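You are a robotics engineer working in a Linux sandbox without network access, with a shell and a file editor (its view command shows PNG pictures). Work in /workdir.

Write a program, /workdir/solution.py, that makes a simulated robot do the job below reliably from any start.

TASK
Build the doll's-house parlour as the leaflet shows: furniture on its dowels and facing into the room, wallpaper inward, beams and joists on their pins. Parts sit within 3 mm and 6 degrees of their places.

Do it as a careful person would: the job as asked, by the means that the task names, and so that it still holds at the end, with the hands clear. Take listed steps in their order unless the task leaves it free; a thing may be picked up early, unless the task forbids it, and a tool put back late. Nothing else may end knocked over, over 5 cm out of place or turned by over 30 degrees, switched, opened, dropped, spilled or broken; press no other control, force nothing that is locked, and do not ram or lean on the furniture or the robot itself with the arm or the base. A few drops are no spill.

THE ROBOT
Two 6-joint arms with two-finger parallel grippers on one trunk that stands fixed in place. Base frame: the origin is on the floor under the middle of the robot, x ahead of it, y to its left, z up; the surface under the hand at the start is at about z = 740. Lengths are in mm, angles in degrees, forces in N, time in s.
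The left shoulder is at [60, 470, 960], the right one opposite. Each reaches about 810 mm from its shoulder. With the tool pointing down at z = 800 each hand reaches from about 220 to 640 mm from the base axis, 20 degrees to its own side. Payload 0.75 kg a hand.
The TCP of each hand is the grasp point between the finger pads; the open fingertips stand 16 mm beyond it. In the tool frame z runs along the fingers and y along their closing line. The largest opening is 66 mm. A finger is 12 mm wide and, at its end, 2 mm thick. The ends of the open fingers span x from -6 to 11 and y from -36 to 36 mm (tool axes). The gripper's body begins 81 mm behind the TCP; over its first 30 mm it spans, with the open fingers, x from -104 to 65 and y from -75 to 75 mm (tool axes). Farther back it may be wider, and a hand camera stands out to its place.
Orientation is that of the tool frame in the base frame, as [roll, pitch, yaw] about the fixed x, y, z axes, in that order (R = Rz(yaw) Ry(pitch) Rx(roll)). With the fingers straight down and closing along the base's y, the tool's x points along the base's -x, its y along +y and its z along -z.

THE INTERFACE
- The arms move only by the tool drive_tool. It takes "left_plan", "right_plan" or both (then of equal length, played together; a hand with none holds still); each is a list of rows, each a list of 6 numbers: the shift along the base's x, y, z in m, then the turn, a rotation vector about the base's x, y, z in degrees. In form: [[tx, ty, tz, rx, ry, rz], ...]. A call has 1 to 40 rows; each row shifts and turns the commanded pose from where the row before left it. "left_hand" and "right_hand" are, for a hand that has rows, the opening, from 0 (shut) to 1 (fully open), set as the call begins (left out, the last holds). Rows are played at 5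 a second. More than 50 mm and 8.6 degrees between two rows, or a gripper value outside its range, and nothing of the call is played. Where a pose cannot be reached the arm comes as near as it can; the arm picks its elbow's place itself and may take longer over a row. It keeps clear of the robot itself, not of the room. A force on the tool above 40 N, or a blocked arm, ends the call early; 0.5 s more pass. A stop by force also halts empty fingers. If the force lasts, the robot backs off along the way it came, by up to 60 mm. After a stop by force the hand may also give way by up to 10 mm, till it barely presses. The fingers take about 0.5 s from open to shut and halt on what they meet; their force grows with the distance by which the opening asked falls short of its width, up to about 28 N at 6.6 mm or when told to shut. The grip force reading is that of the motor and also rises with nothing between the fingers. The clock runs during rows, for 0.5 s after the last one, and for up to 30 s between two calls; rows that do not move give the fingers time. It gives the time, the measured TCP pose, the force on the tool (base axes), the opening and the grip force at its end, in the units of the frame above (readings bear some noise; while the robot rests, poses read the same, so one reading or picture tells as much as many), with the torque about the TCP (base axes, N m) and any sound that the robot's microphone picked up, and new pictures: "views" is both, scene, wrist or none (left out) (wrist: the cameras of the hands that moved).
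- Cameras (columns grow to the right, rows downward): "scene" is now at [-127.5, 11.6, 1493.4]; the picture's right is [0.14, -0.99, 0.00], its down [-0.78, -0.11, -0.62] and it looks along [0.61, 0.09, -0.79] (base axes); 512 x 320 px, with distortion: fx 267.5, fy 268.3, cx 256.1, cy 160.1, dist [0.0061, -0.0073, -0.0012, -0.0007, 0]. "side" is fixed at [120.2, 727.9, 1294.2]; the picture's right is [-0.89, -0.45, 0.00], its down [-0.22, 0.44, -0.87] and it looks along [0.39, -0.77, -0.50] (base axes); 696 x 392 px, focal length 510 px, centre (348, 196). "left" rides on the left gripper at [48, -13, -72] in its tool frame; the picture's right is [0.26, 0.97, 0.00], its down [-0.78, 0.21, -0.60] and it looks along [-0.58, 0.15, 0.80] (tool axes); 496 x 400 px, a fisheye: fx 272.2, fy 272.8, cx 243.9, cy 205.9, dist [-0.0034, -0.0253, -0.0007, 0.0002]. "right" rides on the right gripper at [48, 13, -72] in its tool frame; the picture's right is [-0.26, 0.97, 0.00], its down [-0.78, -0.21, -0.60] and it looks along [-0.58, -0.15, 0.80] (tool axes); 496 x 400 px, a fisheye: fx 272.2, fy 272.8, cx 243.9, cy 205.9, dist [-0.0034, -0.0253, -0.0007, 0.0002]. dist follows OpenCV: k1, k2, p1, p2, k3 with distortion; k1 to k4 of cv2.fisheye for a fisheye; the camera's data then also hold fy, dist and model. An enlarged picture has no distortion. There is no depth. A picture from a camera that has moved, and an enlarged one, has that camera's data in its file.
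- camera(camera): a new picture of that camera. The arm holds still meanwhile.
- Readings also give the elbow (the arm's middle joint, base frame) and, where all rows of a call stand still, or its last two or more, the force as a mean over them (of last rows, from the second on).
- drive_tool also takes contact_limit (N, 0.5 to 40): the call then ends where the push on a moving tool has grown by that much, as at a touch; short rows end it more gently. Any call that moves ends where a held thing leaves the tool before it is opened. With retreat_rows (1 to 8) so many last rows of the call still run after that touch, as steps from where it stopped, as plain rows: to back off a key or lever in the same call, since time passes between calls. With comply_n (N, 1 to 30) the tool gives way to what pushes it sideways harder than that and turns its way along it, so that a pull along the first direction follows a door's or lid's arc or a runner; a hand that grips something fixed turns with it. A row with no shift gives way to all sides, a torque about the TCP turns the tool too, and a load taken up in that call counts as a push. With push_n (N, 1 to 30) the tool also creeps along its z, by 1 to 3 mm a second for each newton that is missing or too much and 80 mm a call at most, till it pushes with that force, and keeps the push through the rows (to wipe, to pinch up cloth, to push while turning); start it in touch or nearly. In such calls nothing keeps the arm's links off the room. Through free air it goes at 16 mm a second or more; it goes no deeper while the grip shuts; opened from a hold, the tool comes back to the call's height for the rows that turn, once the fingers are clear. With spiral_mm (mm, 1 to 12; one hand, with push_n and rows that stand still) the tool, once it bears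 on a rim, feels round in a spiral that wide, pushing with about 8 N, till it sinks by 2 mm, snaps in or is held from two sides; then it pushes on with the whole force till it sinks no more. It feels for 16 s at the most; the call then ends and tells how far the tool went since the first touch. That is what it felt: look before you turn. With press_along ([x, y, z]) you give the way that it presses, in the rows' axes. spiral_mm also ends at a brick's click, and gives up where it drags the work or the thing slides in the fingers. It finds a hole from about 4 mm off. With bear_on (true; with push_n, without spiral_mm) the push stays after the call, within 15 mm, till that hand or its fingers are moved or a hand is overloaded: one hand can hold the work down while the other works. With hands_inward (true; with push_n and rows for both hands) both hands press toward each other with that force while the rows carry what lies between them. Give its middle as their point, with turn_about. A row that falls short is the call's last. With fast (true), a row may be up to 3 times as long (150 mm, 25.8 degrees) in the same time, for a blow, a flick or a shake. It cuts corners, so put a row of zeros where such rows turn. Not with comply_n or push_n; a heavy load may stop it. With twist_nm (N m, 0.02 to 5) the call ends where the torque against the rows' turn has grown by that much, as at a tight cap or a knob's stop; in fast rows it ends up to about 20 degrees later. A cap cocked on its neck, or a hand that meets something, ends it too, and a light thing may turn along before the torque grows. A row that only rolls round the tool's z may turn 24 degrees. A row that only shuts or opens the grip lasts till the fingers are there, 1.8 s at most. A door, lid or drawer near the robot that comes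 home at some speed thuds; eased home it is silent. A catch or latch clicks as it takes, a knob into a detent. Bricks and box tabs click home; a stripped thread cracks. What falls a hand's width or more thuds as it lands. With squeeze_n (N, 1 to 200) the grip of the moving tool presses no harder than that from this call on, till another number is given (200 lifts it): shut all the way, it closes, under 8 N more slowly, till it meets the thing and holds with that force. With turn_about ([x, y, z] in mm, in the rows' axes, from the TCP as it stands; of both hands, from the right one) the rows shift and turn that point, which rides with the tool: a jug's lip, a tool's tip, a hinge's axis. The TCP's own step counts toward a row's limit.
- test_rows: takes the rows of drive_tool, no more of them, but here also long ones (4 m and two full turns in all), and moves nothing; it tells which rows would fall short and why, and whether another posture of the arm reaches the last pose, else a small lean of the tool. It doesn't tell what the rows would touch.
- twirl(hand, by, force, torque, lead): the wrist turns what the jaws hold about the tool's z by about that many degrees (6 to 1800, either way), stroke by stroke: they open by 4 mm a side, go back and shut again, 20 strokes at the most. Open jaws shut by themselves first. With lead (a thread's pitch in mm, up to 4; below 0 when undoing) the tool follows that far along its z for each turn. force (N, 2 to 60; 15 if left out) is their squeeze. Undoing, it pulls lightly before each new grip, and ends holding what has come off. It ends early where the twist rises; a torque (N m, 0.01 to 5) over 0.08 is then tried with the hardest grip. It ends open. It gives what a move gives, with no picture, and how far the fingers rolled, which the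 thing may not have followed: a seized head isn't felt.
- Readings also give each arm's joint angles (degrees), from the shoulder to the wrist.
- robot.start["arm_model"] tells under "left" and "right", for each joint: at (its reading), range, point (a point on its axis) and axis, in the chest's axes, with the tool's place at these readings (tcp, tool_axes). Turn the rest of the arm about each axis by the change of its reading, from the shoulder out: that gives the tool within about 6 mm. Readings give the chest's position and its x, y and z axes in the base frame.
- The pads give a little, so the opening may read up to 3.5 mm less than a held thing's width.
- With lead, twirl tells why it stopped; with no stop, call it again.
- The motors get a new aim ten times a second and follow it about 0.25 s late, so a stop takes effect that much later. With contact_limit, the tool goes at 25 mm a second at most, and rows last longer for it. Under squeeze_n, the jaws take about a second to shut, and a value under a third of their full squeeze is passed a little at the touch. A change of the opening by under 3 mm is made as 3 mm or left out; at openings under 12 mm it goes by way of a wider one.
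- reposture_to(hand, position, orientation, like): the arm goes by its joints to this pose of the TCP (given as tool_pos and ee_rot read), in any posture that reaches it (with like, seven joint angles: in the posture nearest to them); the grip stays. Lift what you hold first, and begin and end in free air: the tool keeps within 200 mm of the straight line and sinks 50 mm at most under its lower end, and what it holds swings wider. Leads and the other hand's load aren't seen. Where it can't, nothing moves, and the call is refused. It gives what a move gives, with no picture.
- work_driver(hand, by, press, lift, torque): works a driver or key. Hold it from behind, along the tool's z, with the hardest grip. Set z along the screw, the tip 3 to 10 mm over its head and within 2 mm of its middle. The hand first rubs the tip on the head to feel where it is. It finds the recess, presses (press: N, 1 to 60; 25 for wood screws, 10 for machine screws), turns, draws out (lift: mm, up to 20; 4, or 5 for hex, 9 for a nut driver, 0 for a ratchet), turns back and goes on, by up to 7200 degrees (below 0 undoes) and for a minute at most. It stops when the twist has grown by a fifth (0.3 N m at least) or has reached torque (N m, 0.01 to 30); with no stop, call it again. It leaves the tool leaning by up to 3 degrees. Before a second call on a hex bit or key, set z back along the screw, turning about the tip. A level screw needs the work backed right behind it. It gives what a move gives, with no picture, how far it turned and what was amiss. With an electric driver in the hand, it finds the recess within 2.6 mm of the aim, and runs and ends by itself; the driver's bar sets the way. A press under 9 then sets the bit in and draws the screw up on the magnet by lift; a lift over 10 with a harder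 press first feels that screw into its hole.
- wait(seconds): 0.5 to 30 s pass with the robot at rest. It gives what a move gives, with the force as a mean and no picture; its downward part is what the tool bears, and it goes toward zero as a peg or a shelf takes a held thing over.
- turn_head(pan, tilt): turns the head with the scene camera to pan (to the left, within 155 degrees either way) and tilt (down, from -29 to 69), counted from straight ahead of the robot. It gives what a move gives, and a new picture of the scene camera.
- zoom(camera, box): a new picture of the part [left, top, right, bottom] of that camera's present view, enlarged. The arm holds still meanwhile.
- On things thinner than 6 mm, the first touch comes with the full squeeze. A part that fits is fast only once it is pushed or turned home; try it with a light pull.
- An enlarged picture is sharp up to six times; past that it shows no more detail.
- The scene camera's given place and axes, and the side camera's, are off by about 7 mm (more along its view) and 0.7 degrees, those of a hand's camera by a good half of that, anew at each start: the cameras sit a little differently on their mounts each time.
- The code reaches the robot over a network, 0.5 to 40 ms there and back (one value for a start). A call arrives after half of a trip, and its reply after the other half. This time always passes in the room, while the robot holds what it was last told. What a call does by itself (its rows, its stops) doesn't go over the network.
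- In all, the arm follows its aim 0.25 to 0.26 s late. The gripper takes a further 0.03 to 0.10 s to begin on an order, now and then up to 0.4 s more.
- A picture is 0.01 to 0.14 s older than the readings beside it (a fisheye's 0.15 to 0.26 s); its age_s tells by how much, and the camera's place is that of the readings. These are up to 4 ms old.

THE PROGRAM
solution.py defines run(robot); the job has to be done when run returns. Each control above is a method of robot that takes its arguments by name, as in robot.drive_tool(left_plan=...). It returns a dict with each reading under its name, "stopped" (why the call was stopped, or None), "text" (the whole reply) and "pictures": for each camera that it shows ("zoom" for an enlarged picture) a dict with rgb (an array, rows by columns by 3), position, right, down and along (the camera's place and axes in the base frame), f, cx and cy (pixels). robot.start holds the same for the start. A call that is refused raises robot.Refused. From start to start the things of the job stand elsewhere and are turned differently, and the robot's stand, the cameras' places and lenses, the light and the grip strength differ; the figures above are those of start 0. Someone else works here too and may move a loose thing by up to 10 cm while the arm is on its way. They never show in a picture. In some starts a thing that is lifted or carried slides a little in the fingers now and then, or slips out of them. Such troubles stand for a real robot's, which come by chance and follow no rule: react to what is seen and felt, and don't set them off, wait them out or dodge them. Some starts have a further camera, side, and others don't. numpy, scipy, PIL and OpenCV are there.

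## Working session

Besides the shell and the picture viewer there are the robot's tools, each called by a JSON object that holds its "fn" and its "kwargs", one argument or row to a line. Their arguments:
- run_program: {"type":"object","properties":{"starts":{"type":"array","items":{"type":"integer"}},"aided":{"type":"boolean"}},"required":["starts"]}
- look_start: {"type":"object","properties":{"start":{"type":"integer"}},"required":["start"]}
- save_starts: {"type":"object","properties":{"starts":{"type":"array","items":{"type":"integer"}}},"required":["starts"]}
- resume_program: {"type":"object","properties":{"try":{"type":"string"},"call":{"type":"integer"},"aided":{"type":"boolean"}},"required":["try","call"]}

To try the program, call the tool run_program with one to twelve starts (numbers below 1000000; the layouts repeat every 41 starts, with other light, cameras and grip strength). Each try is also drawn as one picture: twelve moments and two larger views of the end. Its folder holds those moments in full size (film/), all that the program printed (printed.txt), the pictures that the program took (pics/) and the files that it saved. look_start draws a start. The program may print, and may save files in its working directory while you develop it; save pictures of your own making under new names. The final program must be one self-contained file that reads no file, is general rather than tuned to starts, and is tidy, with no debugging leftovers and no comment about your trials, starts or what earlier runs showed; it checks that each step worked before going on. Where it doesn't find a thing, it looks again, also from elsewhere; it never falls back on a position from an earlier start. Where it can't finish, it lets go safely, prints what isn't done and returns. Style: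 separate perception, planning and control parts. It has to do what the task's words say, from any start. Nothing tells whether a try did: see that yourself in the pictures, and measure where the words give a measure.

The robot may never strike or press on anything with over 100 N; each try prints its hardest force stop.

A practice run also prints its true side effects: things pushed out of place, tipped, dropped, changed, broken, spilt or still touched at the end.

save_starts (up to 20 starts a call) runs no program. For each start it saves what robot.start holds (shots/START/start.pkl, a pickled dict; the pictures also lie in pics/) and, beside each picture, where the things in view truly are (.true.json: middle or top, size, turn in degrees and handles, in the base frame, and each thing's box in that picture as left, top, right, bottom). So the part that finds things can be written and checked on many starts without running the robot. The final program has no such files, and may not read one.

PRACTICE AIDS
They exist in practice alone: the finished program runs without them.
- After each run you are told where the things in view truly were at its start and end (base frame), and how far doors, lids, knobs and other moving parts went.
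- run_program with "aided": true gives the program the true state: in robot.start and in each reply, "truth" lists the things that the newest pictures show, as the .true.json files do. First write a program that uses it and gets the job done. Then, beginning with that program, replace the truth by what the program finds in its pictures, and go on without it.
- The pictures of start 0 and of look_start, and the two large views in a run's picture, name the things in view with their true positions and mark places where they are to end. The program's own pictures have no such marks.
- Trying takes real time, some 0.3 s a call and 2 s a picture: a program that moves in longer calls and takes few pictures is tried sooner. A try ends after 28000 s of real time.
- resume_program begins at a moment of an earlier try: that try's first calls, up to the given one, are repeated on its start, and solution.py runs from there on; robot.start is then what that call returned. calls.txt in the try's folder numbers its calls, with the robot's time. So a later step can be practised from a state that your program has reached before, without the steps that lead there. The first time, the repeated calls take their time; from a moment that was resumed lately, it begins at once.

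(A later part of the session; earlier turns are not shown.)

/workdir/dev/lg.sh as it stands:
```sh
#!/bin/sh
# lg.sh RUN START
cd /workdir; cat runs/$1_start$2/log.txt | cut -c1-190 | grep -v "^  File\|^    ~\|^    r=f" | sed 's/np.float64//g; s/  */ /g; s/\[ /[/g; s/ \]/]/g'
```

```bash
cd /workdir && dev/lg.sh 038 56 | head -90; ls runs/038_start56 | head -20; sed -n 95,112p runs/038_start56/calls.txt | cut -c1-400
```

```text
ORIGIN [560. -80. 750.]
 fit#1 post free d [0.2 0.4 -0. 0.1 -0.2 0.4] ('sh 0.84 b202', [80]) at [-144.8 194.4 14.] lean 0.3 yaw -89.6 ERR [-0. 0.2 -0.] tilt 0/0 yaw -90/-90
 fit#2 post free d [0.2 0.4 -0. 0.2 -0.2 0.8] ('sh 0.82 b189', [79]) at [-144.8 246.4 14.] lean 0.3 yaw -89.2 ERR [0.1 0.2 -0.] tilt 0/0 yaw -89/-90
 fit#3 post free d [0.3 0.3 -0. 0.2 -0.2 0.4] ('sh 0.80 b193', [76]) at [-144.7 298.3 14.] lean 0.3 yaw -89.6 ERR [0. 0.2 -0.] tilt 0/0 yaw -90/-90
 fit#4 post free d [0.3 0.2 0. 0.1 -0.2 0.3] ('sh 0.80 b206', [81]) at [-144.7 350.2 14.] lean 0.3 yaw -89.7 ERR [0. 0.1 0.] tilt 0/0 yaw -90/-90
 fit#5 door wall free d [-0.9 -1.9 -0.1 -0.5 -0.3 -0.3] ('sh 0.89 b273', [99]) at [-47.9 271.3 -0.1] lean 0.6 yaw -90.3 ERR [-1.5 -0.2 -0.3] tilt 1/2 yaw -90/-90
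 fit#6 window wall free d [-4.4 -0.6 -0.2 -0.1 1.3 -0.8] ('sh 0.86 b134', [59]) at [26.9 272.2 -0.2] lean 1.3 yaw -90.8 ERR [0.4 0.3 -0.4] tilt 1/2 yaw -91/-90
 fit#7 long wall free d [-3.8 -0.2 -0.2 0.5 2.1 0.6] ('sh 0.87 b362', [121]) at [95.6 272.3 -0.2] lean 2.1 yaw -89.4 ERR [0.8 -0.1 -0.4] tilt 2/2 yaw -89/-90
 fit#8 joist free d [-1.3 0.2 -0.1 -0.1 -0.1 -0.4] ('sh 0.76 b163', [56]) at [-36.5 -275.3 7.7] lean 0.2 yaw -90.4 ERR [-0.5 -0.2 0.1] tilt 0/0 yaw -90/-90
 fit#9 joist free d [-0.1 -1. 0. -0.1 -0.1 -0.2] ('sh 0.92 b243', [68]) at [5.9 -276. 7.8] lean 0.2 yaw -90.2 ERR [-0.1 0.1 0.2] tilt 0/0 yaw -90/-90
 fit#10 beam free d [-0.1 -0.2 -0. -0.3 0.3 -0.4] ('sh 0.89 b233', [83]) at [53.9 -275.2 7.8] lean 0.4 yaw -90.4 ERR [-0.1 -0.1 0.2] tilt 0/0 yaw -90/-90
 fit#11 beam free d [-0.2 -0.2 -0. -0.2 0.1 -0.3] ('sh 0.86 b221', [77]) at [101.8 -275.2 7.8] lean 0.2 yaw -90.3 ERR [-0.1 -0.1 0.2] tilt 0/0 yaw -90/-90
 fit#12 table free d [-0.2 0.3 0. -0.2 0.5 0.7] ('sh 0.89 b299', [91]) at [-172.2 -137.2 0.] lean 0.5 yaw 7.0 ERR [-0.1 -0.1 0.5] tilt 0/0 yaw 7/-85
 SEARCH table (array([-172.1, -137.1, 16.5]), 'lean 0 yaw 7') c10
 fit#13 fireplace free d [0.3 -0.6 -0.1 0. 0.1 5.8] ('sh 0.94 b425', [143]) at [-127. -62.9 -0.1] lean 0.1 yaw 121.5 ERR [0.1 0. -0.2] tilt 0/0 yaw 122/121
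 SEARCH fireplace (array([-126.9, -63. , 25.8]), 'lean 0 yaw 122') c11
 fit#14 clock free d [0.2 -1. 0. -0.3 0. 0.6] ('sh 0.88 b315', [104]) at [-92.2 -352.1 0.] lean 0.3 yaw -89.4 ERR [-0.2 0.1 0.5] tilt 0/0 yaw -89/-90
 SEARCH clock (array([-92.2, -351.9, 42.5]), 'lean 0 yaw -89') c12
 fit#15 armchair free d [0.3 -0.1 -0. 0.2 -0.5 -4.] ('sh 0.90 b209', [76]) at [-175.7 -309.2 -0.] lean 0.5 yaw -75.8 ERR [0.1 -0.3 -0.1] tilt 1/0 yaw -76/-76
 SEARCH armchair (array([-175.9, -309.3, 21.9]), 'lean 1 yaw -76') c13
 fit#16 dresser free d [0.1 0.1 -0. -0. -0. 2.] ('sh 0.92 b510', [177]) at [-78.3 -233. -0.] lean 0.1 yaw -131.7 ERR [-0.3 0.1 0.4] tilt 0/0 yaw -132/-131
 SEARCH dresser (array([-78.3, -232.9, 39.4]), 'lean 0 yaw -132') c14
 route l 12 rows clear [40 40 40 40 40 40 40 40 40 40 40 40] 0.0s
 travel l err [-1.01 -3.46 -0.69 -0. -0.06 0.02] q [51. 48. 40. -9. 68. 23.] t 28 c15
 open l 40 -> 40.1 grip 0.1 F [2. -3. 1.]
 open l 18 -> 18.1 grip 0.1 F [-1. 1. -1.]
 look l [4.06 -2.37 -4.29 2.11 -2.72 -3.64] sd [0.55 0.53 0.64 0.09 0.14 0.08]
 route l 7 rows clear [40 40 40 40 40 40 40] 0.0s
 travel l err [3.59 3.27 2.73 -0.34 -0.3 0.07] q [39. 26. 78. 25. 46. -39.] t 34 c18
 look l [-0.2 -0.99 1.02 -0.48 -0.5 -0.06] sd [0.59 0.42 0.72 0.1 0.12 0.08]
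 route l 10 rows clear [40 40 40 40 40 40 40 40 40 40] 0.0s
 route r 8 rows clear [40 40 40 40 40 40 40 40] 0.0s
 travel r err [-0.73 2.17 1.27 0.17 0.25 0.13] q [38. 21. 85. -3. 49. 9.] t 43 c20
 open r 40 -> 40.1 grip 0.0 F [2. 2. 1.]
 open r 18 -> 18.1 grip 0.1 F [-1. 1. -0.]
 look r [8.03 -3.32 0.24 -0.75 2.42 -1.52] sd [0.68 0.52 0.66 0.09 0.16 0.08]
 route r 9 rows clear [40 40 40 40 40 40 40 40 40] 0.0s
 travel r err [1.33 -1.29 -0.06 0.03 -0.36 -0.37] q [23. 10. 104. 35. 44. -69.] t 49 c23
 look r [1.03 -0.23 -0.76 0.5 0.32 0.29] sd [0.56 0.43 0.73 0.1 0.12 0.07]
 route r 8 rows clear [40 40 40 40 40 40 40 40] 0.0s
REVIEW c24
 KIT True moved [0.03 -0.22 -0.01] at [0.03 -0.22 -0.01] F 0 0 c25
PART fireplace c28 cpu 22 wall 95
 plan fireplace 7.9 ['r w18 at[21 0 46] tilt50 az-59'] 7.4s
 route r 16 rows clear [40 40 40 40 40 40 40 40 40 40 40 40 35 22 16 16] 0.0s
 look r [-0.21 -0.54 0.54 -0.26 -0.26 0.32] sd [0.33 0.48 0.4 0.13 0.1 0.06]
 travel r err [1.62 -0.4 -0.81 -0.32 0.21 -0.3] q [63. 60. 53. -42. 95. -55.] t 62 c31
 fit#17 fireplace free d [0.2 0.2 0.1 -0.1 -0.4 -0.1] ('sh 0.90 b297', [90]) at [-126.8 -62.8 0.1] lean 0.4 yaw 121.5 ERR [0.1 0. -0.] tilt 0/0 yaw 121/121
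 glide r by [5.4 -12. -11.6] err [0.9 -0.3 -2.4 0.1 -0.1 -0.2] F [2. 4. -2.] op 31.9
 fit#18 fireplace free d [-0.3 -0.2 0. -0.2 0.4 0.1] ('sh 0.85 b299', [110]) at [-127.1 -63. 0.1] lean 0.3 yaw 121.5 ERR [-0.1 -0.1 -0.] tilt 0/0 yaw 122/121
 glide r by [4.8 -8.7 -6.8] err [0.3 1.2 1.4 0.2 -0.5 0.2] F [2. 3. -1.] op 31.9
 fit#19 fireplace free d [0.1 0.1 0. 0.1 -0.1 -0.] ('sh 0.82 b284', [104]) at [-127. -62.8 0.1] lean 0.2 yaw 121.5 ERR [-0.1 0. -0.] tilt 0/0 yaw 121/121
 open r 0 -> 16.9 grip 33.4 F [-3. -3. 0.]
 open r 0 -> 16.9 grip 33.1 F [-2. -3. 0.]
 closed right 17.9 16.9 c36
 glide r by [-1.6 2.6 30.6] err [1. -1. -0.2 0.3 -0. -0.4] F [2. 2. 0.] op 16.9
 fit#20 fireplace held d [0.5 0.1 0.8 0.4 -0.2 -0.6] ('sh 0.82 b266', [87]) at [-127.3 -60.7 31.1] lean 0.8 yaw 120.5 ERR [-0.5 -0.2 -1.1] tilt 1/1 yaw 121/120
 plan fireplace 5.2 ['r w18 at[23 0 48] tilt50 az-59'] 0.4s
 fit fireplace [52. 0. 18.] c38
 route r 22 rows clear [40 40 40 40 40 40 40 40 40 40 40 40 40 40 34 33 38 40 40 40 34 13] 0.6s
 travel r err [0.85 -3.56 -0.97 -0.05 0.13 -0.3] q [21. 63. 42. 51. 63. 90.] t 83 c40
 look r [-0.56 0.29 -3.93 -1.11 0.96 0.33] sd [0.32 0.42 0.25 0.1 0.08 0.07]
 fit#21 fireplace held d [0. -0.5 0.4 -0.2 0. 0.1] ('sh 0.85 b535', [91, 114]) at [51.3 -4.8 32.4] lean 1.7 yaw -89.9 ERR [-0.2 -0.4 -0.7] tilt 2/2 yaw -90/-90
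 route r 1 rows clear [13] 0.0s
 travel r err [0.56 0.68 -1.68 -0.07 -0.05 -0.26] q [21. 62. 44. 53. 61. 88.] t 85 c42
 fit#22 fireplace held d [-0.4 0. -0.6 0. 0. -0.] ('sh 0.85 b503', [87, 113]) at [52.5 0.7 36.3] lean 0.1 yaw -90.2 ERR [0.5 -0.5 0.2] tilt 0/0 yaw -90/-90
 route l 13 rows clear [40 40 40 40 40 40 40 40 40 40 40 40 40] 0.0s
 travel l err [-0.23 -2.84 -0.34 -0.01 0.23 -0.23] q [43. 52. 54. 10. 32. -2.] t 90 c44
 fit#23 fireplace held d [0.2 -0.3 0.2 -0.1 -0. 0.1] ('sh 0.77 b581', [98, 69, 101]) at [52.1 0.2 35.7] lean 0.2 yaw -90.2 ERR [0.2 -1. -0.4] tilt 0/0 yaw -90/-90
 glide r by [-0.1 -0.4 -6.3] err [-1.7 0.7 -1.7 0. 0. 0.3] F [-3. -1. -1.] op 16.9
 fit#24 fireplace held d [0.2 0. 0.1 -0. -0. 0.] ('sh 0.76 b532', [94, 63, 99]) at [50.5 0.7 27.7] lean 0.0 yaw -89.7 ERR [0.6 -0.5 -0.4] tilt 0/0 yaw -90/-90
 glide r by [1.3 -0.7 0.8] err [1.1 0.6 1.6 -0.2 -0.2 -0.1] F [4. 2. -1.] op 16.9
 glide r by [-1.1 -0.6 -1.6] err [-1.7 0.2 -3.1 -0.1 0.2 0.1] F [-3. -0. -1.] op 16.9
 glide r by [1.7 -0.2 3.1] err [0.8 1.8 3.9 0.4 -0.3 0.1] F [3. 0. -2.] op 16.9
 glide r by [-0.8 -1.8 -3.9] err [-0.9 1.1 0.1 0.2 -0. 0.2] F [-2. -0. -1.] op 16.9
 glide r by [0.9 -1.1 -6.1] err [0.4 0.1 -4. -0. 0.1 -0.2] F [7. 2. -1.] op 16.9
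 ENGAGE fireplace True [0.41 0.1 0.45 -0.01 0.08 -0.25] e0 c55
 glide r by [-0.4 -0.1 -0.5] err [0.4 -0.1 -0.3 -0. 0.1 -0.3] F [1. 1. -1.] op 16.9
 fit#25 fireplace held d [-0.3 -0. 0.3 -0. 0.1 -0.] ('sh 0.76 b530', [93, 65, 97]) at [51.9 -0.4 17.7] lean 0.3 yaw -90.3 ERR [0. -0.5 -0.4] tilt 0/0 yaw -90/-91
 LOWER fireplace True [-0.11 -0.37 -0.33 -0.1 0.26 -0.33] c59
 open r 24.9 -> 25.1 grip 0.1 F [3. 0. -2.]
 glide r by [-0. -27.7 27.] err [-1.4 2.4 3.2 0.2 -0.2 0.3] F [-0. -0. 0.] op 25.1
 fit#26 fireplace free d [-0.2 -0.4 -0.4 -0. -0.1 -0.] ('sh 0.78 b634', [67, 113, 89]) at [51.8 -0.4 17.6] lean 0.1 yaw -90.0 ERR [-0.2 -0.6 -0.5] tilt 0/0 yaw -90/-90
 FITTED fireplace [-0.17 -0.38 -0.39] lean 0.1 t 108 c64
REVIEW c64
 KIT True moved [-0.03 -0.02 0.] at [-0. -0.24 -0.] F 0 0 c65
 route l 13 rows clear [40 40 40 40 40 40 40 40 40 40 40 40 40] 0.0s
 route r 11 rows clear [40 40 40 40 40 40 40 40 40 40 40] 0.0s
PART dresser c70 cpu 30 wall 189
 plan dresser 5.5 ['r w47 at[0 4 64] tilt40 az-29'] 10.4s
calls.txt
film
film.png
log.txt
ov
pics
printed.txt
rec
solution.py
st
95 160.9 s camera
96 161.0 s zoom
97 161.1 s camera
98 166.3 s drive_tool
99 168.2 s drive_tool
100 168.2 s camera
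101 168.3 s zoom
102 168.4 s camera
103 170.1 s drive_tool
104 171.4 s drive_tool
105 174.1 s drive_tool
106 174.2 s camera
107 174.3 s zoom
108 174.9 s zoom
109 178.7 s drive_tool
110 186.3 s drive_tool
111 186.3 s zoom
112 186.4 s zoom
```

```bash
cd /workdir && cat dev/spy.py | head -150; cat dev/x6.py; cat dev/rec.py; cat dev/state.py
```

```text
# ---------------- development aids ----------------
import sys,pickle,time,os,traceback
np.set_printoptions(precision=2,suppress=True,linewidth=190)
OVERLAYS=os.path.exists('/workdir/dev/overlays')
_log=open('log.txt','w');_S={'n':0,'t':0,'calls':0};os.makedirs('ov',exist_ok=True)
def log(*a): print(*a,file=_log,flush=True)
KINDS={'fireplace':'fireplace','dresser':'dresser','clock':'clock','armchair':'armchair','table':'table','post':'post','long wall':'long wall','door':'door wall','window':'window wall','beam':'beam','joist':'joist'}
def _draw(view,outs):
    im=(255*(view.rgb[...,::-1].clip(0,255)/255)**.6).astype(np.uint8);im=cv2.resize(im,None,fx=1.5,fy=1.5,interpolation=cv2.INTER_CUBIC)
    for o in outs:
        if not len(o): continue
        o.search(4);pl,su=o.match(np.zeros(len(o)),0.8)
        for q,s in zip(o.pixels,su): cv2.circle(im,tuple(np.rint(((q+.5)*1.5-.5)*4).astype(int)),3,(0,255,0) if s>0.08 else (0,0,255),-1,cv2.LINE_AA,2)
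    return im
def _safe(f,*a,**k):
    try: return f(*a,**k)
    except Exception: log('SPYERR',traceback.format_exc()[-300:])
def _wrap(cls,name,after=None,before=None):
    f=getattr(cls,name)
    def g(*a,**k):
        st=_safe(before,*a,**k) if before else None
        r=f(*a,**k)
        if after: _safe(after,r,st,*a,**k)
        return r
    setattr(cls,name,g)
def _call(r,st,s,control,**k):
    _S['t']=r.get('time',_S['t']);_S['calls']+=1;_S['last']=r
    x=[l for l in r['text'].split('\n') if not any(l.startswith(p) for p in('time','left_','right_','left joints','right joints','chest','head pan'))]
    if control=='drive_tool' and any('pic' not in l for l in x): log('   TEXT',[l for l in x if 'pic' not in l])
_wrap(Link,'call',_call)
def _fh(r,st,s,h,*a,**k):
    d=gap(st,s.world.tool(h));sd=np.sqrt(np.diag(r.doubt))
    if np.abs(d[:3]).max()>1.2 or sd[:3].max()>.45: log('    look',h.name[0],d,'sd',sd)
_wrap(Eyes,'from_hand',_fh,lambda s,h,*a,**k:s.world.tool(h))
def _ms(f,st,s,part,views,guesses):
    _S['n']+=1;n=_S['n']
    log('   fit#%d'%n,part.name,'held' if part.holder else 'free','d',gap(st,part.pose).round(1),f and ('sh %.2f b%.0f'%(f.share,f.backing),np.round(f.counts).astype(int).tolist()),'at',part.pose[:3,3].round(1),'lean %.1f yaw %.1f'%(lean_of(part.pose),yaw_of(part.pose)),globals().get('tdesc',lambda p:'')(part))
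    if not OVERLAYS: return
    ims=[_draw(v,[s.eyes._outline(v,part)]) for v in views];H=max(i.shape[0] for i in ims)
    cv2.imwrite('ov/%03d.jpg'%n,np.hstack([np.pad(i,((0,H-i.shape[0]),(0,0),(0,0))) for i in ims]),[1,88])
_wrap(Finder,'_fit_best',_ms,lambda s,part,*a,**k:part.pose)
_wrap(Mover,'travel',lambda r,st,s,h,T,*a,**k:log('  travel',h.name[0],'err',gap(T,s.world.tool(h)),'q',h.q.round(),'t %.0f c%d'%(_S['t'],_S['calls'])))
_wrap(Mover,'glide',lambda r,st,s,h,*T,**k:log('  glide',h.name[0],'by',gap(st,T[-1])[:3].round(1),'err',gap(T[-1],s.world.tool(h)).round(1),'F',_F(h),'op',h.opening),lambda s,h,*a,**k:s.world.tool(h))
_wrap(Eyes,'follow_kit',lambda r,st,s:log('  KIT',r,'moved',gap(st,inverse(s.world.bench.pose))[[0,1,5]],'at',twist_of(inverse(s.world.bench.pose),np.zeros(3))[[0,1,5]],'F',*map(_F,s.world.hands),'c%d'%_S['calls']),lambda s:inverse(s.world.bench.pose))
_wrap(Slider,'slide',lambda r,st,s,d:log('SLID c%d'%_S['calls']),lambda s,d:(dump(),log('SLIDE MAT',d,'c%d'%_S['calls'])))
_wrap(Slider,'_take',lambda r,st,s,h:log(' took',gdesc(h),h.hand.opening,'c%d'%_S['calls']))
def _F(h): return np.round(_S['last'].get(h.name+'_contact_force',0))
_wrap(Handler,'_close_on',lambda r,st,s,p,h:log(' closed',h.hand.name,round(h.width,1),h.hand.opening,'c%d'%_S['calls']))
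def gdesc(h,P=np.eye(4)):
    T=P@h.grasp;z=T[:3,2];return '%s w%.0f at%s tilt%.0f az%.0f'%(h.hand.name[0],h.width,apply(h.grasp,PAD).round().astype(int),np.degrees(np.arccos(-z[2])),np.degrees(np.arctan2(z[1],z[0])))
_wrap(Planner,'plan',lambda r,st,s,p,pl:log(' plan',p.name,r and '%.1f %s %s'%(r.cost,[gdesc(h,p.pose if k==0 else pl.pose) for k,h in enumerate(r.holds)],'' if r.place is pl else 'PARK %s'%r.place.pose[:3,3]),'%.1fs'%(time.time()-st)),lambda *a:time.time())
_wrap(Handler,'fit',lambda r,st,s,p,pl:log(' FITTED',p.name,(p.pose[:3,3]-pl.pose[:3,3]),'lean %.1f'%lean_of(p.pose),'t %.0f c%d'%(_S['t'],_S['calls'])),lambda s,p,pl:(dump(),log(' fit',p.name,pl.pose[:3,3],'c%d'%_S['calls'])))
_wrap(Handler,'_engage',lambda r,st,s,p,L:log(' ENGAGE',p.name,r,gap(L.seat,p.pose),'e%d'%L.early,'c%d'%_S['calls']))
_wrap(Handler,'_lower',lambda r,st,s,p,L:log(' LOWER',p.name,r,gap(L.seat,p.pose),'c%d'%_S['calls']))
_wrap(Mover,'circle',lambda r,st,s,p,at,rad:log('  CIRCLE',rad,'from',st,'to',gap(at,p.pose)[:3]),lambda s,p,at,rad:gap(at,p.pose)[:3])
_wrap(Finder,'gone',lambda r,st,s,ps,v:r and log('  GONE',[(p.name,p.middle.round()) for p in r]))
_wrap(Finder,'search',lambda r,st,s,k,v:log(' SEARCH',k,r and (r.middle.round(1),'lean %.0f yaw %.0f'%(lean_of(r.pose),yaw_of(r.pose))),'c%d'%_S['calls']))
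_wrap(Builder,'_fill',None,lambda s,pl,step,afresh:(dump(),log('PART',pl.kind,'c%d'%_S['calls'],'cpu %.0f wall %.0f'%(time.process_time(),time.time()-_T0))))
_wrap(Handler,'inspect',lambda r,st,s,p:log(' INSPECT',p.name,r.__dict__,p.pose[:3,3],'c%d'%_S['calls']))
_wrap(Builder,'_review',None,lambda s:(dump(),log('REVIEW','c%d'%_S['calls'])))
def _rt(r,st,s,h,T,*a):
    if r is None: log('  NO ROUTE',h.name)
    else: log('  route',h.name[0],len(r[1]),'rows clear',r[1][::max(len(r[1])//12,1)].round().astype(int),'%.1fs'%(time.time()-st))
_wrap(Mover,'_route',_rt,lambda *a:time.time())
_T0=time.time();_print=print
def print(*a,**k):
    _print(*a,**k)
    if 'file' not in k: _print('PRINT',*a,file=_log,flush=True)
    if 'file' not in k and sys.exc_info()[0] not in (None,Trouble): log(traceback.format_exc())
def truth_parts(truth):
    w=min((t for t in truth if 'post' in t['name']),key=lambda t:t['centre'][1]);O=np.array([w['centre'][0]+145,w['centre'][1]-194,750.]);out=[]
    for t in truth:
        k=next(v for n,v in KINDS.items() if n in t['name']);R=turn(t['yaw']*Z)
        out.append(Part(k,pose(np.array(t['centre'])-O-R@SHAPES[k].middle,R)))
    return out

def dump():
    os.makedirs('st',exist_ok=True);pickle.dump(pack(_S['B'],_S['steps']),open('st/%d.pkl'%_S['calls'],'wb'))
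def resumed(link,steps):
    if 'arm_model' in link.robot.start and link.robot.start.get('time',1)==0: return None
    run_,call=open('/workdir/dev/resume.txt').read().split();_S['calls']=int(call)
    return unpack(pickle.load(open('/workdir/runs/%s/st/%s.pkl'%(run_,call),'rb')),link,steps)
_ot=Mover.open_to
def _ot2(hand,opening,*a,**k):
    r=_ot(hand,opening,*a,**k);log('  open',hand.name[0],round(opening,1),'->',hand.opening,'grip',r[hand.name+'_gripper_force'],'F',_F(hand));return r
Mover.open_to=staticmethod(_ot2)
def _w(r,st,s,p,*a,**k):
    g=inverse(p.hold.grasp);d=gap(pose(apply(st,apply(inverse(st),PAD)),st[:3,:3]),pose(apply(g,apply(inverse(st),PAD)),g[:3,:3]))
    if np.linalg.norm(d[:3])>2.5 or np.linalg.norm(d[3:])>4: log('  SLIDE',p.name,'tool axes',d,'down',s.world.tool(p.holder)[2,:3]*-1,'c%d'%_S['calls'])
_wrap(Handler,'watch',_w,lambda s,p,*a,**k:inverse(p.hold.grasp))
_wrap(Handler,'lay_aside',None,lambda s,p:(dump(),log(' LAY ASIDE',p.name,'c%d'%_S['calls'])))

def run(robot):
    steps=_S['steps']=leaflet_steps();B=None
    try:
        B=_S['B']=resumed(Link(robot),steps)
        if B is None: B=_S['B']=set_up(robot);B.prepare()
        elif not B.world.bench.pose[:3,3].any(): B.eyes.calibrate_head()
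        B.build(steps)
    except Trouble as t: print('Stopped:',t)
    except Exception: log(traceback.format_exc());print('CRASH',traceback.format_exc()[-150:])
    if B: dump();B.withdraw()
    print([p.kind for s in steps for p in s if not p.part],'c%d cpu %.0f wall %.0f'%(_S['calls'],time.process_time(),time.time()-_T0))

# ---------------- records for offline tuning (with the truth, when aided) ----------------
os.makedirs('rec',exist_ok=True);_S['truth']={};_S['rec']=0;_S['learn']=[]
def _kind(t): return next((v for n,v in KINDS.items() if n in t['name']),None)
def _tr(r,st,s,control,**k):
    for t in r.get('truth') or []:
        if 'O' not in _S: break
        _S['truth'].setdefault(_S['calls'],[]).append(t)
    if 'O' not in _S and r.get('truth'):
        if os.path.exists('/workdir/dev/origin.txt') and _S['calls']>12: _S['O']=np.loadtxt('/workdir/dev/origin.txt')
        c=[t for t in r['truth'] if 'clock' in t['name']]
        if c and _S['calls']<12: _S['O']=np.array([round((c[0]['centre'][0]+92)/10)*10,round((c[0]['centre'][1]+352)/10)*10,750.]);log('ORIGIN',_S['O'])
_wrap(Link,'call',_tr)
def true_of(part):
    bp=_S['B'].world.bench.pose;cen=lambda t:apply(bp,t['centre']-_S['O'])
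    for c in range(_S['calls'],_S['calls']-3,-1):
        ts=[t for t in _S['truth'].get(c,[]) if _kind(t)==part.name]
        if ts:
            t=min(ts,key=lambda t:np.linalg.norm(cen(t)-part.middle))
            if np.linalg.norm(cen(t)-part.middle)<45 or c==_S['calls']-2: return dict(centre=cen(t),yaw=t['yaw'],tilt=t['tilt'],age=_S['calls']-c)
def tdesc(part):
    t=true_of(part)
    return '' if t is None else 'ERR %s tilt %.0f/%d yaw %.0f/%d'%((part.middle-t['centre']).round(1),lean_of(part.pose),t['tilt'],yaw_of(part.pose),t['yaw'])
_MASKS={id(s):('f',k) for k,s in FINGER_MASKS.items()}|{id(s):('p',k) for k,s in PALM_MASKS.items()}|{id(s):('l',k) for k,s in LINK_MASKS.items()}
def _vd(v): return {**v.__dict__,'rgb':v.rgb.astype(np.uint8),'masks':[(_MASKS[id(m.shape)],m.pose) for m in v.masks]}
def _snap(part,views):
    d=pack(_S['B'],_S['steps']);d['head']={**d['head'],'rgb':None};d['lenses']=[l and {**l,'rgb':None} for l in d['lenses']]
    return pickle.dumps(dict(state=d,index=_S['B'].world.parts.index(part),views=[_vd(v) for v in views],call=_S['calls']))
def _save(st,part,**k):
    _S['rec']+=1;d=pickle.loads(st);d.update(k,after=part.pose,truth=true_of(part));pickle.dump(d,open('rec/%03d.pkl'%_S['rec'],'wb'));return _S['rec']
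def _loc(r,st,s,p,views,doubt,rivals=(),flips=False):
    t=true_of(p);bad=t is not None and t['age']<2 and (np.linalg.norm(p.middle-t['centre'])>2.5 or abs(lean_of(p.pose)-t['tilt'])>3.5)
    if bad or not r.clear: log('   rec%d'%_save(st,p,what='locate',doubt=doubt,rivals=rivals,flips=flips),p.name,'BAD'*int(bad),'' if r.clear else 'ABSENT' if r.absent else 'faint')
_wrap(Finder,'locate',_loc,lambda s,p,views,*a,**k:_snap(p,views))
def _gn(r,st,s,ps,views):
    for p in r: log('   rec%d'%_save(_snap(p,views),p,what='gone'),p.name,'GONE',tdesc(p))
_wrap(Finder,'gone',_gn)

# ---------------- dump and restore of the program's state ----------------
def pack(B,steps):
    w=B.world;places=[p for s in steps for p in s];vd=lambda v:{k:x for k,x in v.__dict__.items() if k not in('masks',)}
    return dict(reck=w.reckoning.__dict__,hands=[{k:x for k,x in h.__dict__.items() if k!='link'} for h in w.hands],
      parts=[dict(name=p.name,pose=p.pose,holds=[{**h.__dict__,'hand':h.hand.name} for h in [p.hold] if h],place=places.index(p.place) if p.place else None) for p in w.parts],
      bench=w.bench.pose,failures=[B.planner.failures[h] for h in w.hands],
      head=vd(B.eyes.head_view),mounts=[B.eyes.mounts.get(h) for h in w.hands],lenses=[vd(B.eyes.lenses[h]) if h in B.eyes.lenses else None for h in w.hands])
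def unpack(d,link,steps):
    def mk(cls,x): o=cls.__new__(cls);o.__dict__.update(x);return o
    hands=[mk(Hand,{**h,'link':link}) for h in d['hands']];w=World(d['reck']['first_kit'],hands);w.reckoning.__dict__.update(d['reck'])
    places=[p for s in steps for p in s];w.bench.pose=d.get('bench',np.eye(4))
    for x in d['parts']:
        p=Part(x['name'],x['pose']);byname={h.name:h for h in hands}
        if 'holds' in x: p.hold=next((mk(Hold,{**h,'hand':byname[h['hand']]}) for h in x['holds']),None)
        elif x['holder']: p.hold=Hold(byname[x['holder']],inverse(x['grip']),x['hold']['width'],x['hold']['weakness'])
        p.place=None if x['place'] is None else places[x['place']]
        if p.place: p.place.part=p
        w.parts.append(p)
    e=Eyes(link,w,mk(View,{**d['head'],'masks':[]}))
    for h,m,l in zip(hands,d['mounts'],d['lenses']):
        if l: e.mounts[h],e.lenses[h]=m,mk(View,{**l,'masks':[]})
    if link: link.listeners+=[h.read for h in hands]+[w.refresh]
    B=Builder(w,e);B.planner.failures=dict(zip(hands,d.get('failures',[[],[]])))
    return B
```

```bash
cd /workdir && dev/lg.sh 038 56 | sed -n 90,140p
```

```text
 plan dresser 5.5 ['r w47 at[0 4 64] tilt40 az-29'] 10.4s
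 route r 13 rows clear [40 40 40 40 40 40 40 40 40 40 40 19 11] 0.1s
 look r [-2.26 -0.43 -1.51 -0.36 0.37 0.44] sd [0.5 0.47 0.35 0.09 0.11 0.06]
 travel r err [-0.78 0.44 -0.6 0.12 -0.11 0.09] q [40. 21. 118. -62. 40. -66.] t 129 c73
 fit#27 dresser free d [-0.2 -0.1 -0. 0.1 0.1 0.1] ('sh 0.77 b219', [99]) at [-78.5 -233. -0.1] lean 0.0 yaw -131.6 ERR [-0.5 -0.3 0.4] tilt 0/0 yaw -132/-131
 glide r by [12.4 -6.2 -14.7] err [-1. 0.4 -1.2 -0.2 0.4 0.] F [-0. 0. -1.] op 61.0
 fit#28 dresser free d [-0. -0.1 -0. 0. 0.1 0.1] ('sh 0.67 b165', [76]) at [-78.5 -233.1 -0.1] lean 0.1 yaw -131.5 ERR [-0.5 -0.4 0.4] tilt 0/0 yaw -132/-131
 glide r by [8.9 -4.6 -9.6] err [0.8 -1.2 -0.7 -0.1 -0.1 -0.2] F [2. 1. -0.] op 61.0
 fit#29 dresser free d [0.3 -0.1 -0. -0. -0.3 0.2] ('sh 0.92 b222', [74]) at [-78.2 -233.2 -0.1] lean 0.2 yaw -131.4 ERR [-0.3 -0.4 0.4] tilt 0/0 yaw -131/-131
 open r 0 -> 45.8 grip 32.9 F [1. -0. 0.]
 open r 0 -> 45.8 grip 32.4 F [1. 1. -0.]
 closed right 47.2 45.8 c78
 glide r by [-2.3 1.2 31.1] err [1.5 1.3 1.3 0.3 -0.6 0.1] F [1. 0. -0.] op 45.8
 fit#30 dresser held d [0.3 -0. 0.3 -0. 0. 0.1] ('sh 0.89 b179', [63]) at [-78.3 -230.9 32.4] lean 0.8 yaw -131.6 ERR [-0.8 -0.3 -1.1] tilt 1/1 yaw -132/-131
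 plan dresser 4.4 ['r w47 at[0 5 64] tilt41 az-28'] 0.3s
 fit dresser [52. 61. 18.] c80
 route r 15 rows clear [40 40 40 40 40 40 40 40 40 21 10 8 8 9 10] 0.1s
 look r [0.69 -0.04 0.05 0.32 -0.07 0.12] sd [0.46 0.34 0.23 0.07 0.1 0.04]
 travel r err [1.18 0.49 0.41 0.11 -0.23 0.19] q [45. 64. 32. -27. 49. -139.] t 145 c82
 look r [-1.07 -0.86 2.58 -0.06 0.16 -0.06] sd [0.37 0.27 0.19 0.07 0.1 0.04]
 fit#31 dresser held d [-0.9 0.2 -0.5 0.2 0.4 0.3] ('sh 0.83 b162', [51, 23]) at [51.3 60.9 40.] lean 0.4 yaw -89.6 ERR [-0.5 -0.5 2.4] tilt 0/0 yaw -90/-90
 rec1 dresser BAD 
 route l 12 rows clear [40 40 40 40 40 40 40 40 40 40 40 39] 0.0s
 travel l err [-1.55 -1.62 3.53 0.16 -0.24 -0.34] q [22. 55. 41. 44. 71. -68.] t 150 c84
 look r [-0.09 0.11 -1.88 -0.04 0.14 0.04] sd [0.34 0.27 0.17 0.08 0.09 0.04]
 look l [0.6 1.33 0.48 0.01 0.07 -0.11] sd [0.5 0.27 0.45 0.08 0.09 0.08]
 fit#32 dresser held d [0.7 0. 0.3 0. -0.3 -0.1] ('sh 0.74 b220', [49, 21, 40]) at [51.9 60.9 37.4] lean 0.2 yaw -89.5 ERR [-0.1 -0.4 -0.2] tilt 0/0 yaw -89/-90
 glide r by [0.1 0.3 -7.9] err [0.8 -0.2 6.2 0.2 -0.1 -0.] F [-3. -4. -0.] op 45.8
 look r [-0.24 -0.13 -2.91 -0.13 0.1 0.04] sd [0.32 0.26 0.17 0.07 0.08 0.04]
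 fit#33 dresser held d [0.5 0.2 2.2 0.7 -0.2 0.1] ('sh 0.72 b195', [55, 15, 39]) at [53.1 61. 35.] lean 0.8 yaw -89.9 ERR [-0. -0.8 -1.6] tilt 1/0 yaw -90/-90
 glide r by [-0.9 0.9 -6.5] err [0.1 -1.2 -4.4 -0.4 0. 0.1] F [5. 5. -2.] op 45.8
 glide r by [-0.1 1.2 4.4] err [0. -0.8 4.2 0.1 -0.2 -0.] F [-3. -3. 0.] op 45.8
 glide r by [-0. 0.8 -10.2] err [-0.3 -0.2 -3.5 -0.2 0.3 0.] F [3. 4. -0.] op 45.8
 ENGAGE dresser True [-0.58 -0.37 1.03 -0.17 0.27 0.03] e0 c93
 glide r by [0.3 0.2 -1.] err [0.7 -0.5 6. 0.1 -0.1 -0.3] F [-5. -6. 0.] op 45.8
 fit#34 dresser held d [-1.3 -0.6 0.4 -0.9 1. -0.2] ('sh 0.72 b149', [33, 12, 38]) at [52.2 61.3 24.8] lean 0.9 yaw -90.4 ERR [0.7 0.4 -0.7] tilt 1/1 yaw -90/-91
 CIRCLE (0.8, 3) from [0.19 0.29 1.] to [-0.02 0.64 -5.99]
 glide r by [0.1 -0.7 0.2] err [0. 0.4 0.4 0.1 0. -0.1] F [1. 2. -0.] op 45.8
 fit#35 dresser held d [0.3 0. -1.1 0. -0.4 0.2] ('sh 0.73 b178', [56, 15, 35]) at [52.3 61.2 18.4] lean 0.3 yaw -89.9 ERR [0.2 -0.1 -0.2] tilt 0/0 yaw -90/-90
 LOWER dresser True [0.34 0.2 0.37 0.03 -0.27 0.12] c102
 open r 54.2 -> 53.8 grip 0.1 F [4. 2. 0.]
 glide r by [-23.2 -5.2 31.] err [-0.8 1.3 -5. -0.2 0.1 0.1] F [-0. 0. -1.] op 53.8
 fit#36 dresser free d [0. 0. 0. 0. 0. 0.] ('sh 0.21 b-184', [27, 18, 9]) at [52. 61. 18.] lean 0.0 yaw -90.0 ERR [-71. -1.2 44.4] tilt 0/111 yaw -90/-90
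 rec2 dresser ABSENT
PRINT At the dresser: the dresser is not where it was
REVIEW c107
 KIT True moved [0.04 0.03 0.] at [0.04 -0.21 -0.] F 0 0 c108
 route l 12 rows clear [40 40 40 40 40 40 40 40 40 40 40 40] 0.0s
 route r 16 rows clear [40 40 40 40 40 40 40 40 40 40 40 40 40 40 40 40] 0.0s
 fit#37 dresser free d [-108.8 0.5 30.9 -45.2 -0.3 -174.2] ('sh 0.74 b142', [71]) at [81.4 61.4 29.8] lean 110.3 yaw -89.9 ERR [-4.6 -0.8 3.1] tilt 110/111 yaw -90/-90
 SEARCH dresser (array([118.4, 61.4, 16.1]), 'lean 110 yaw -90') c119
```

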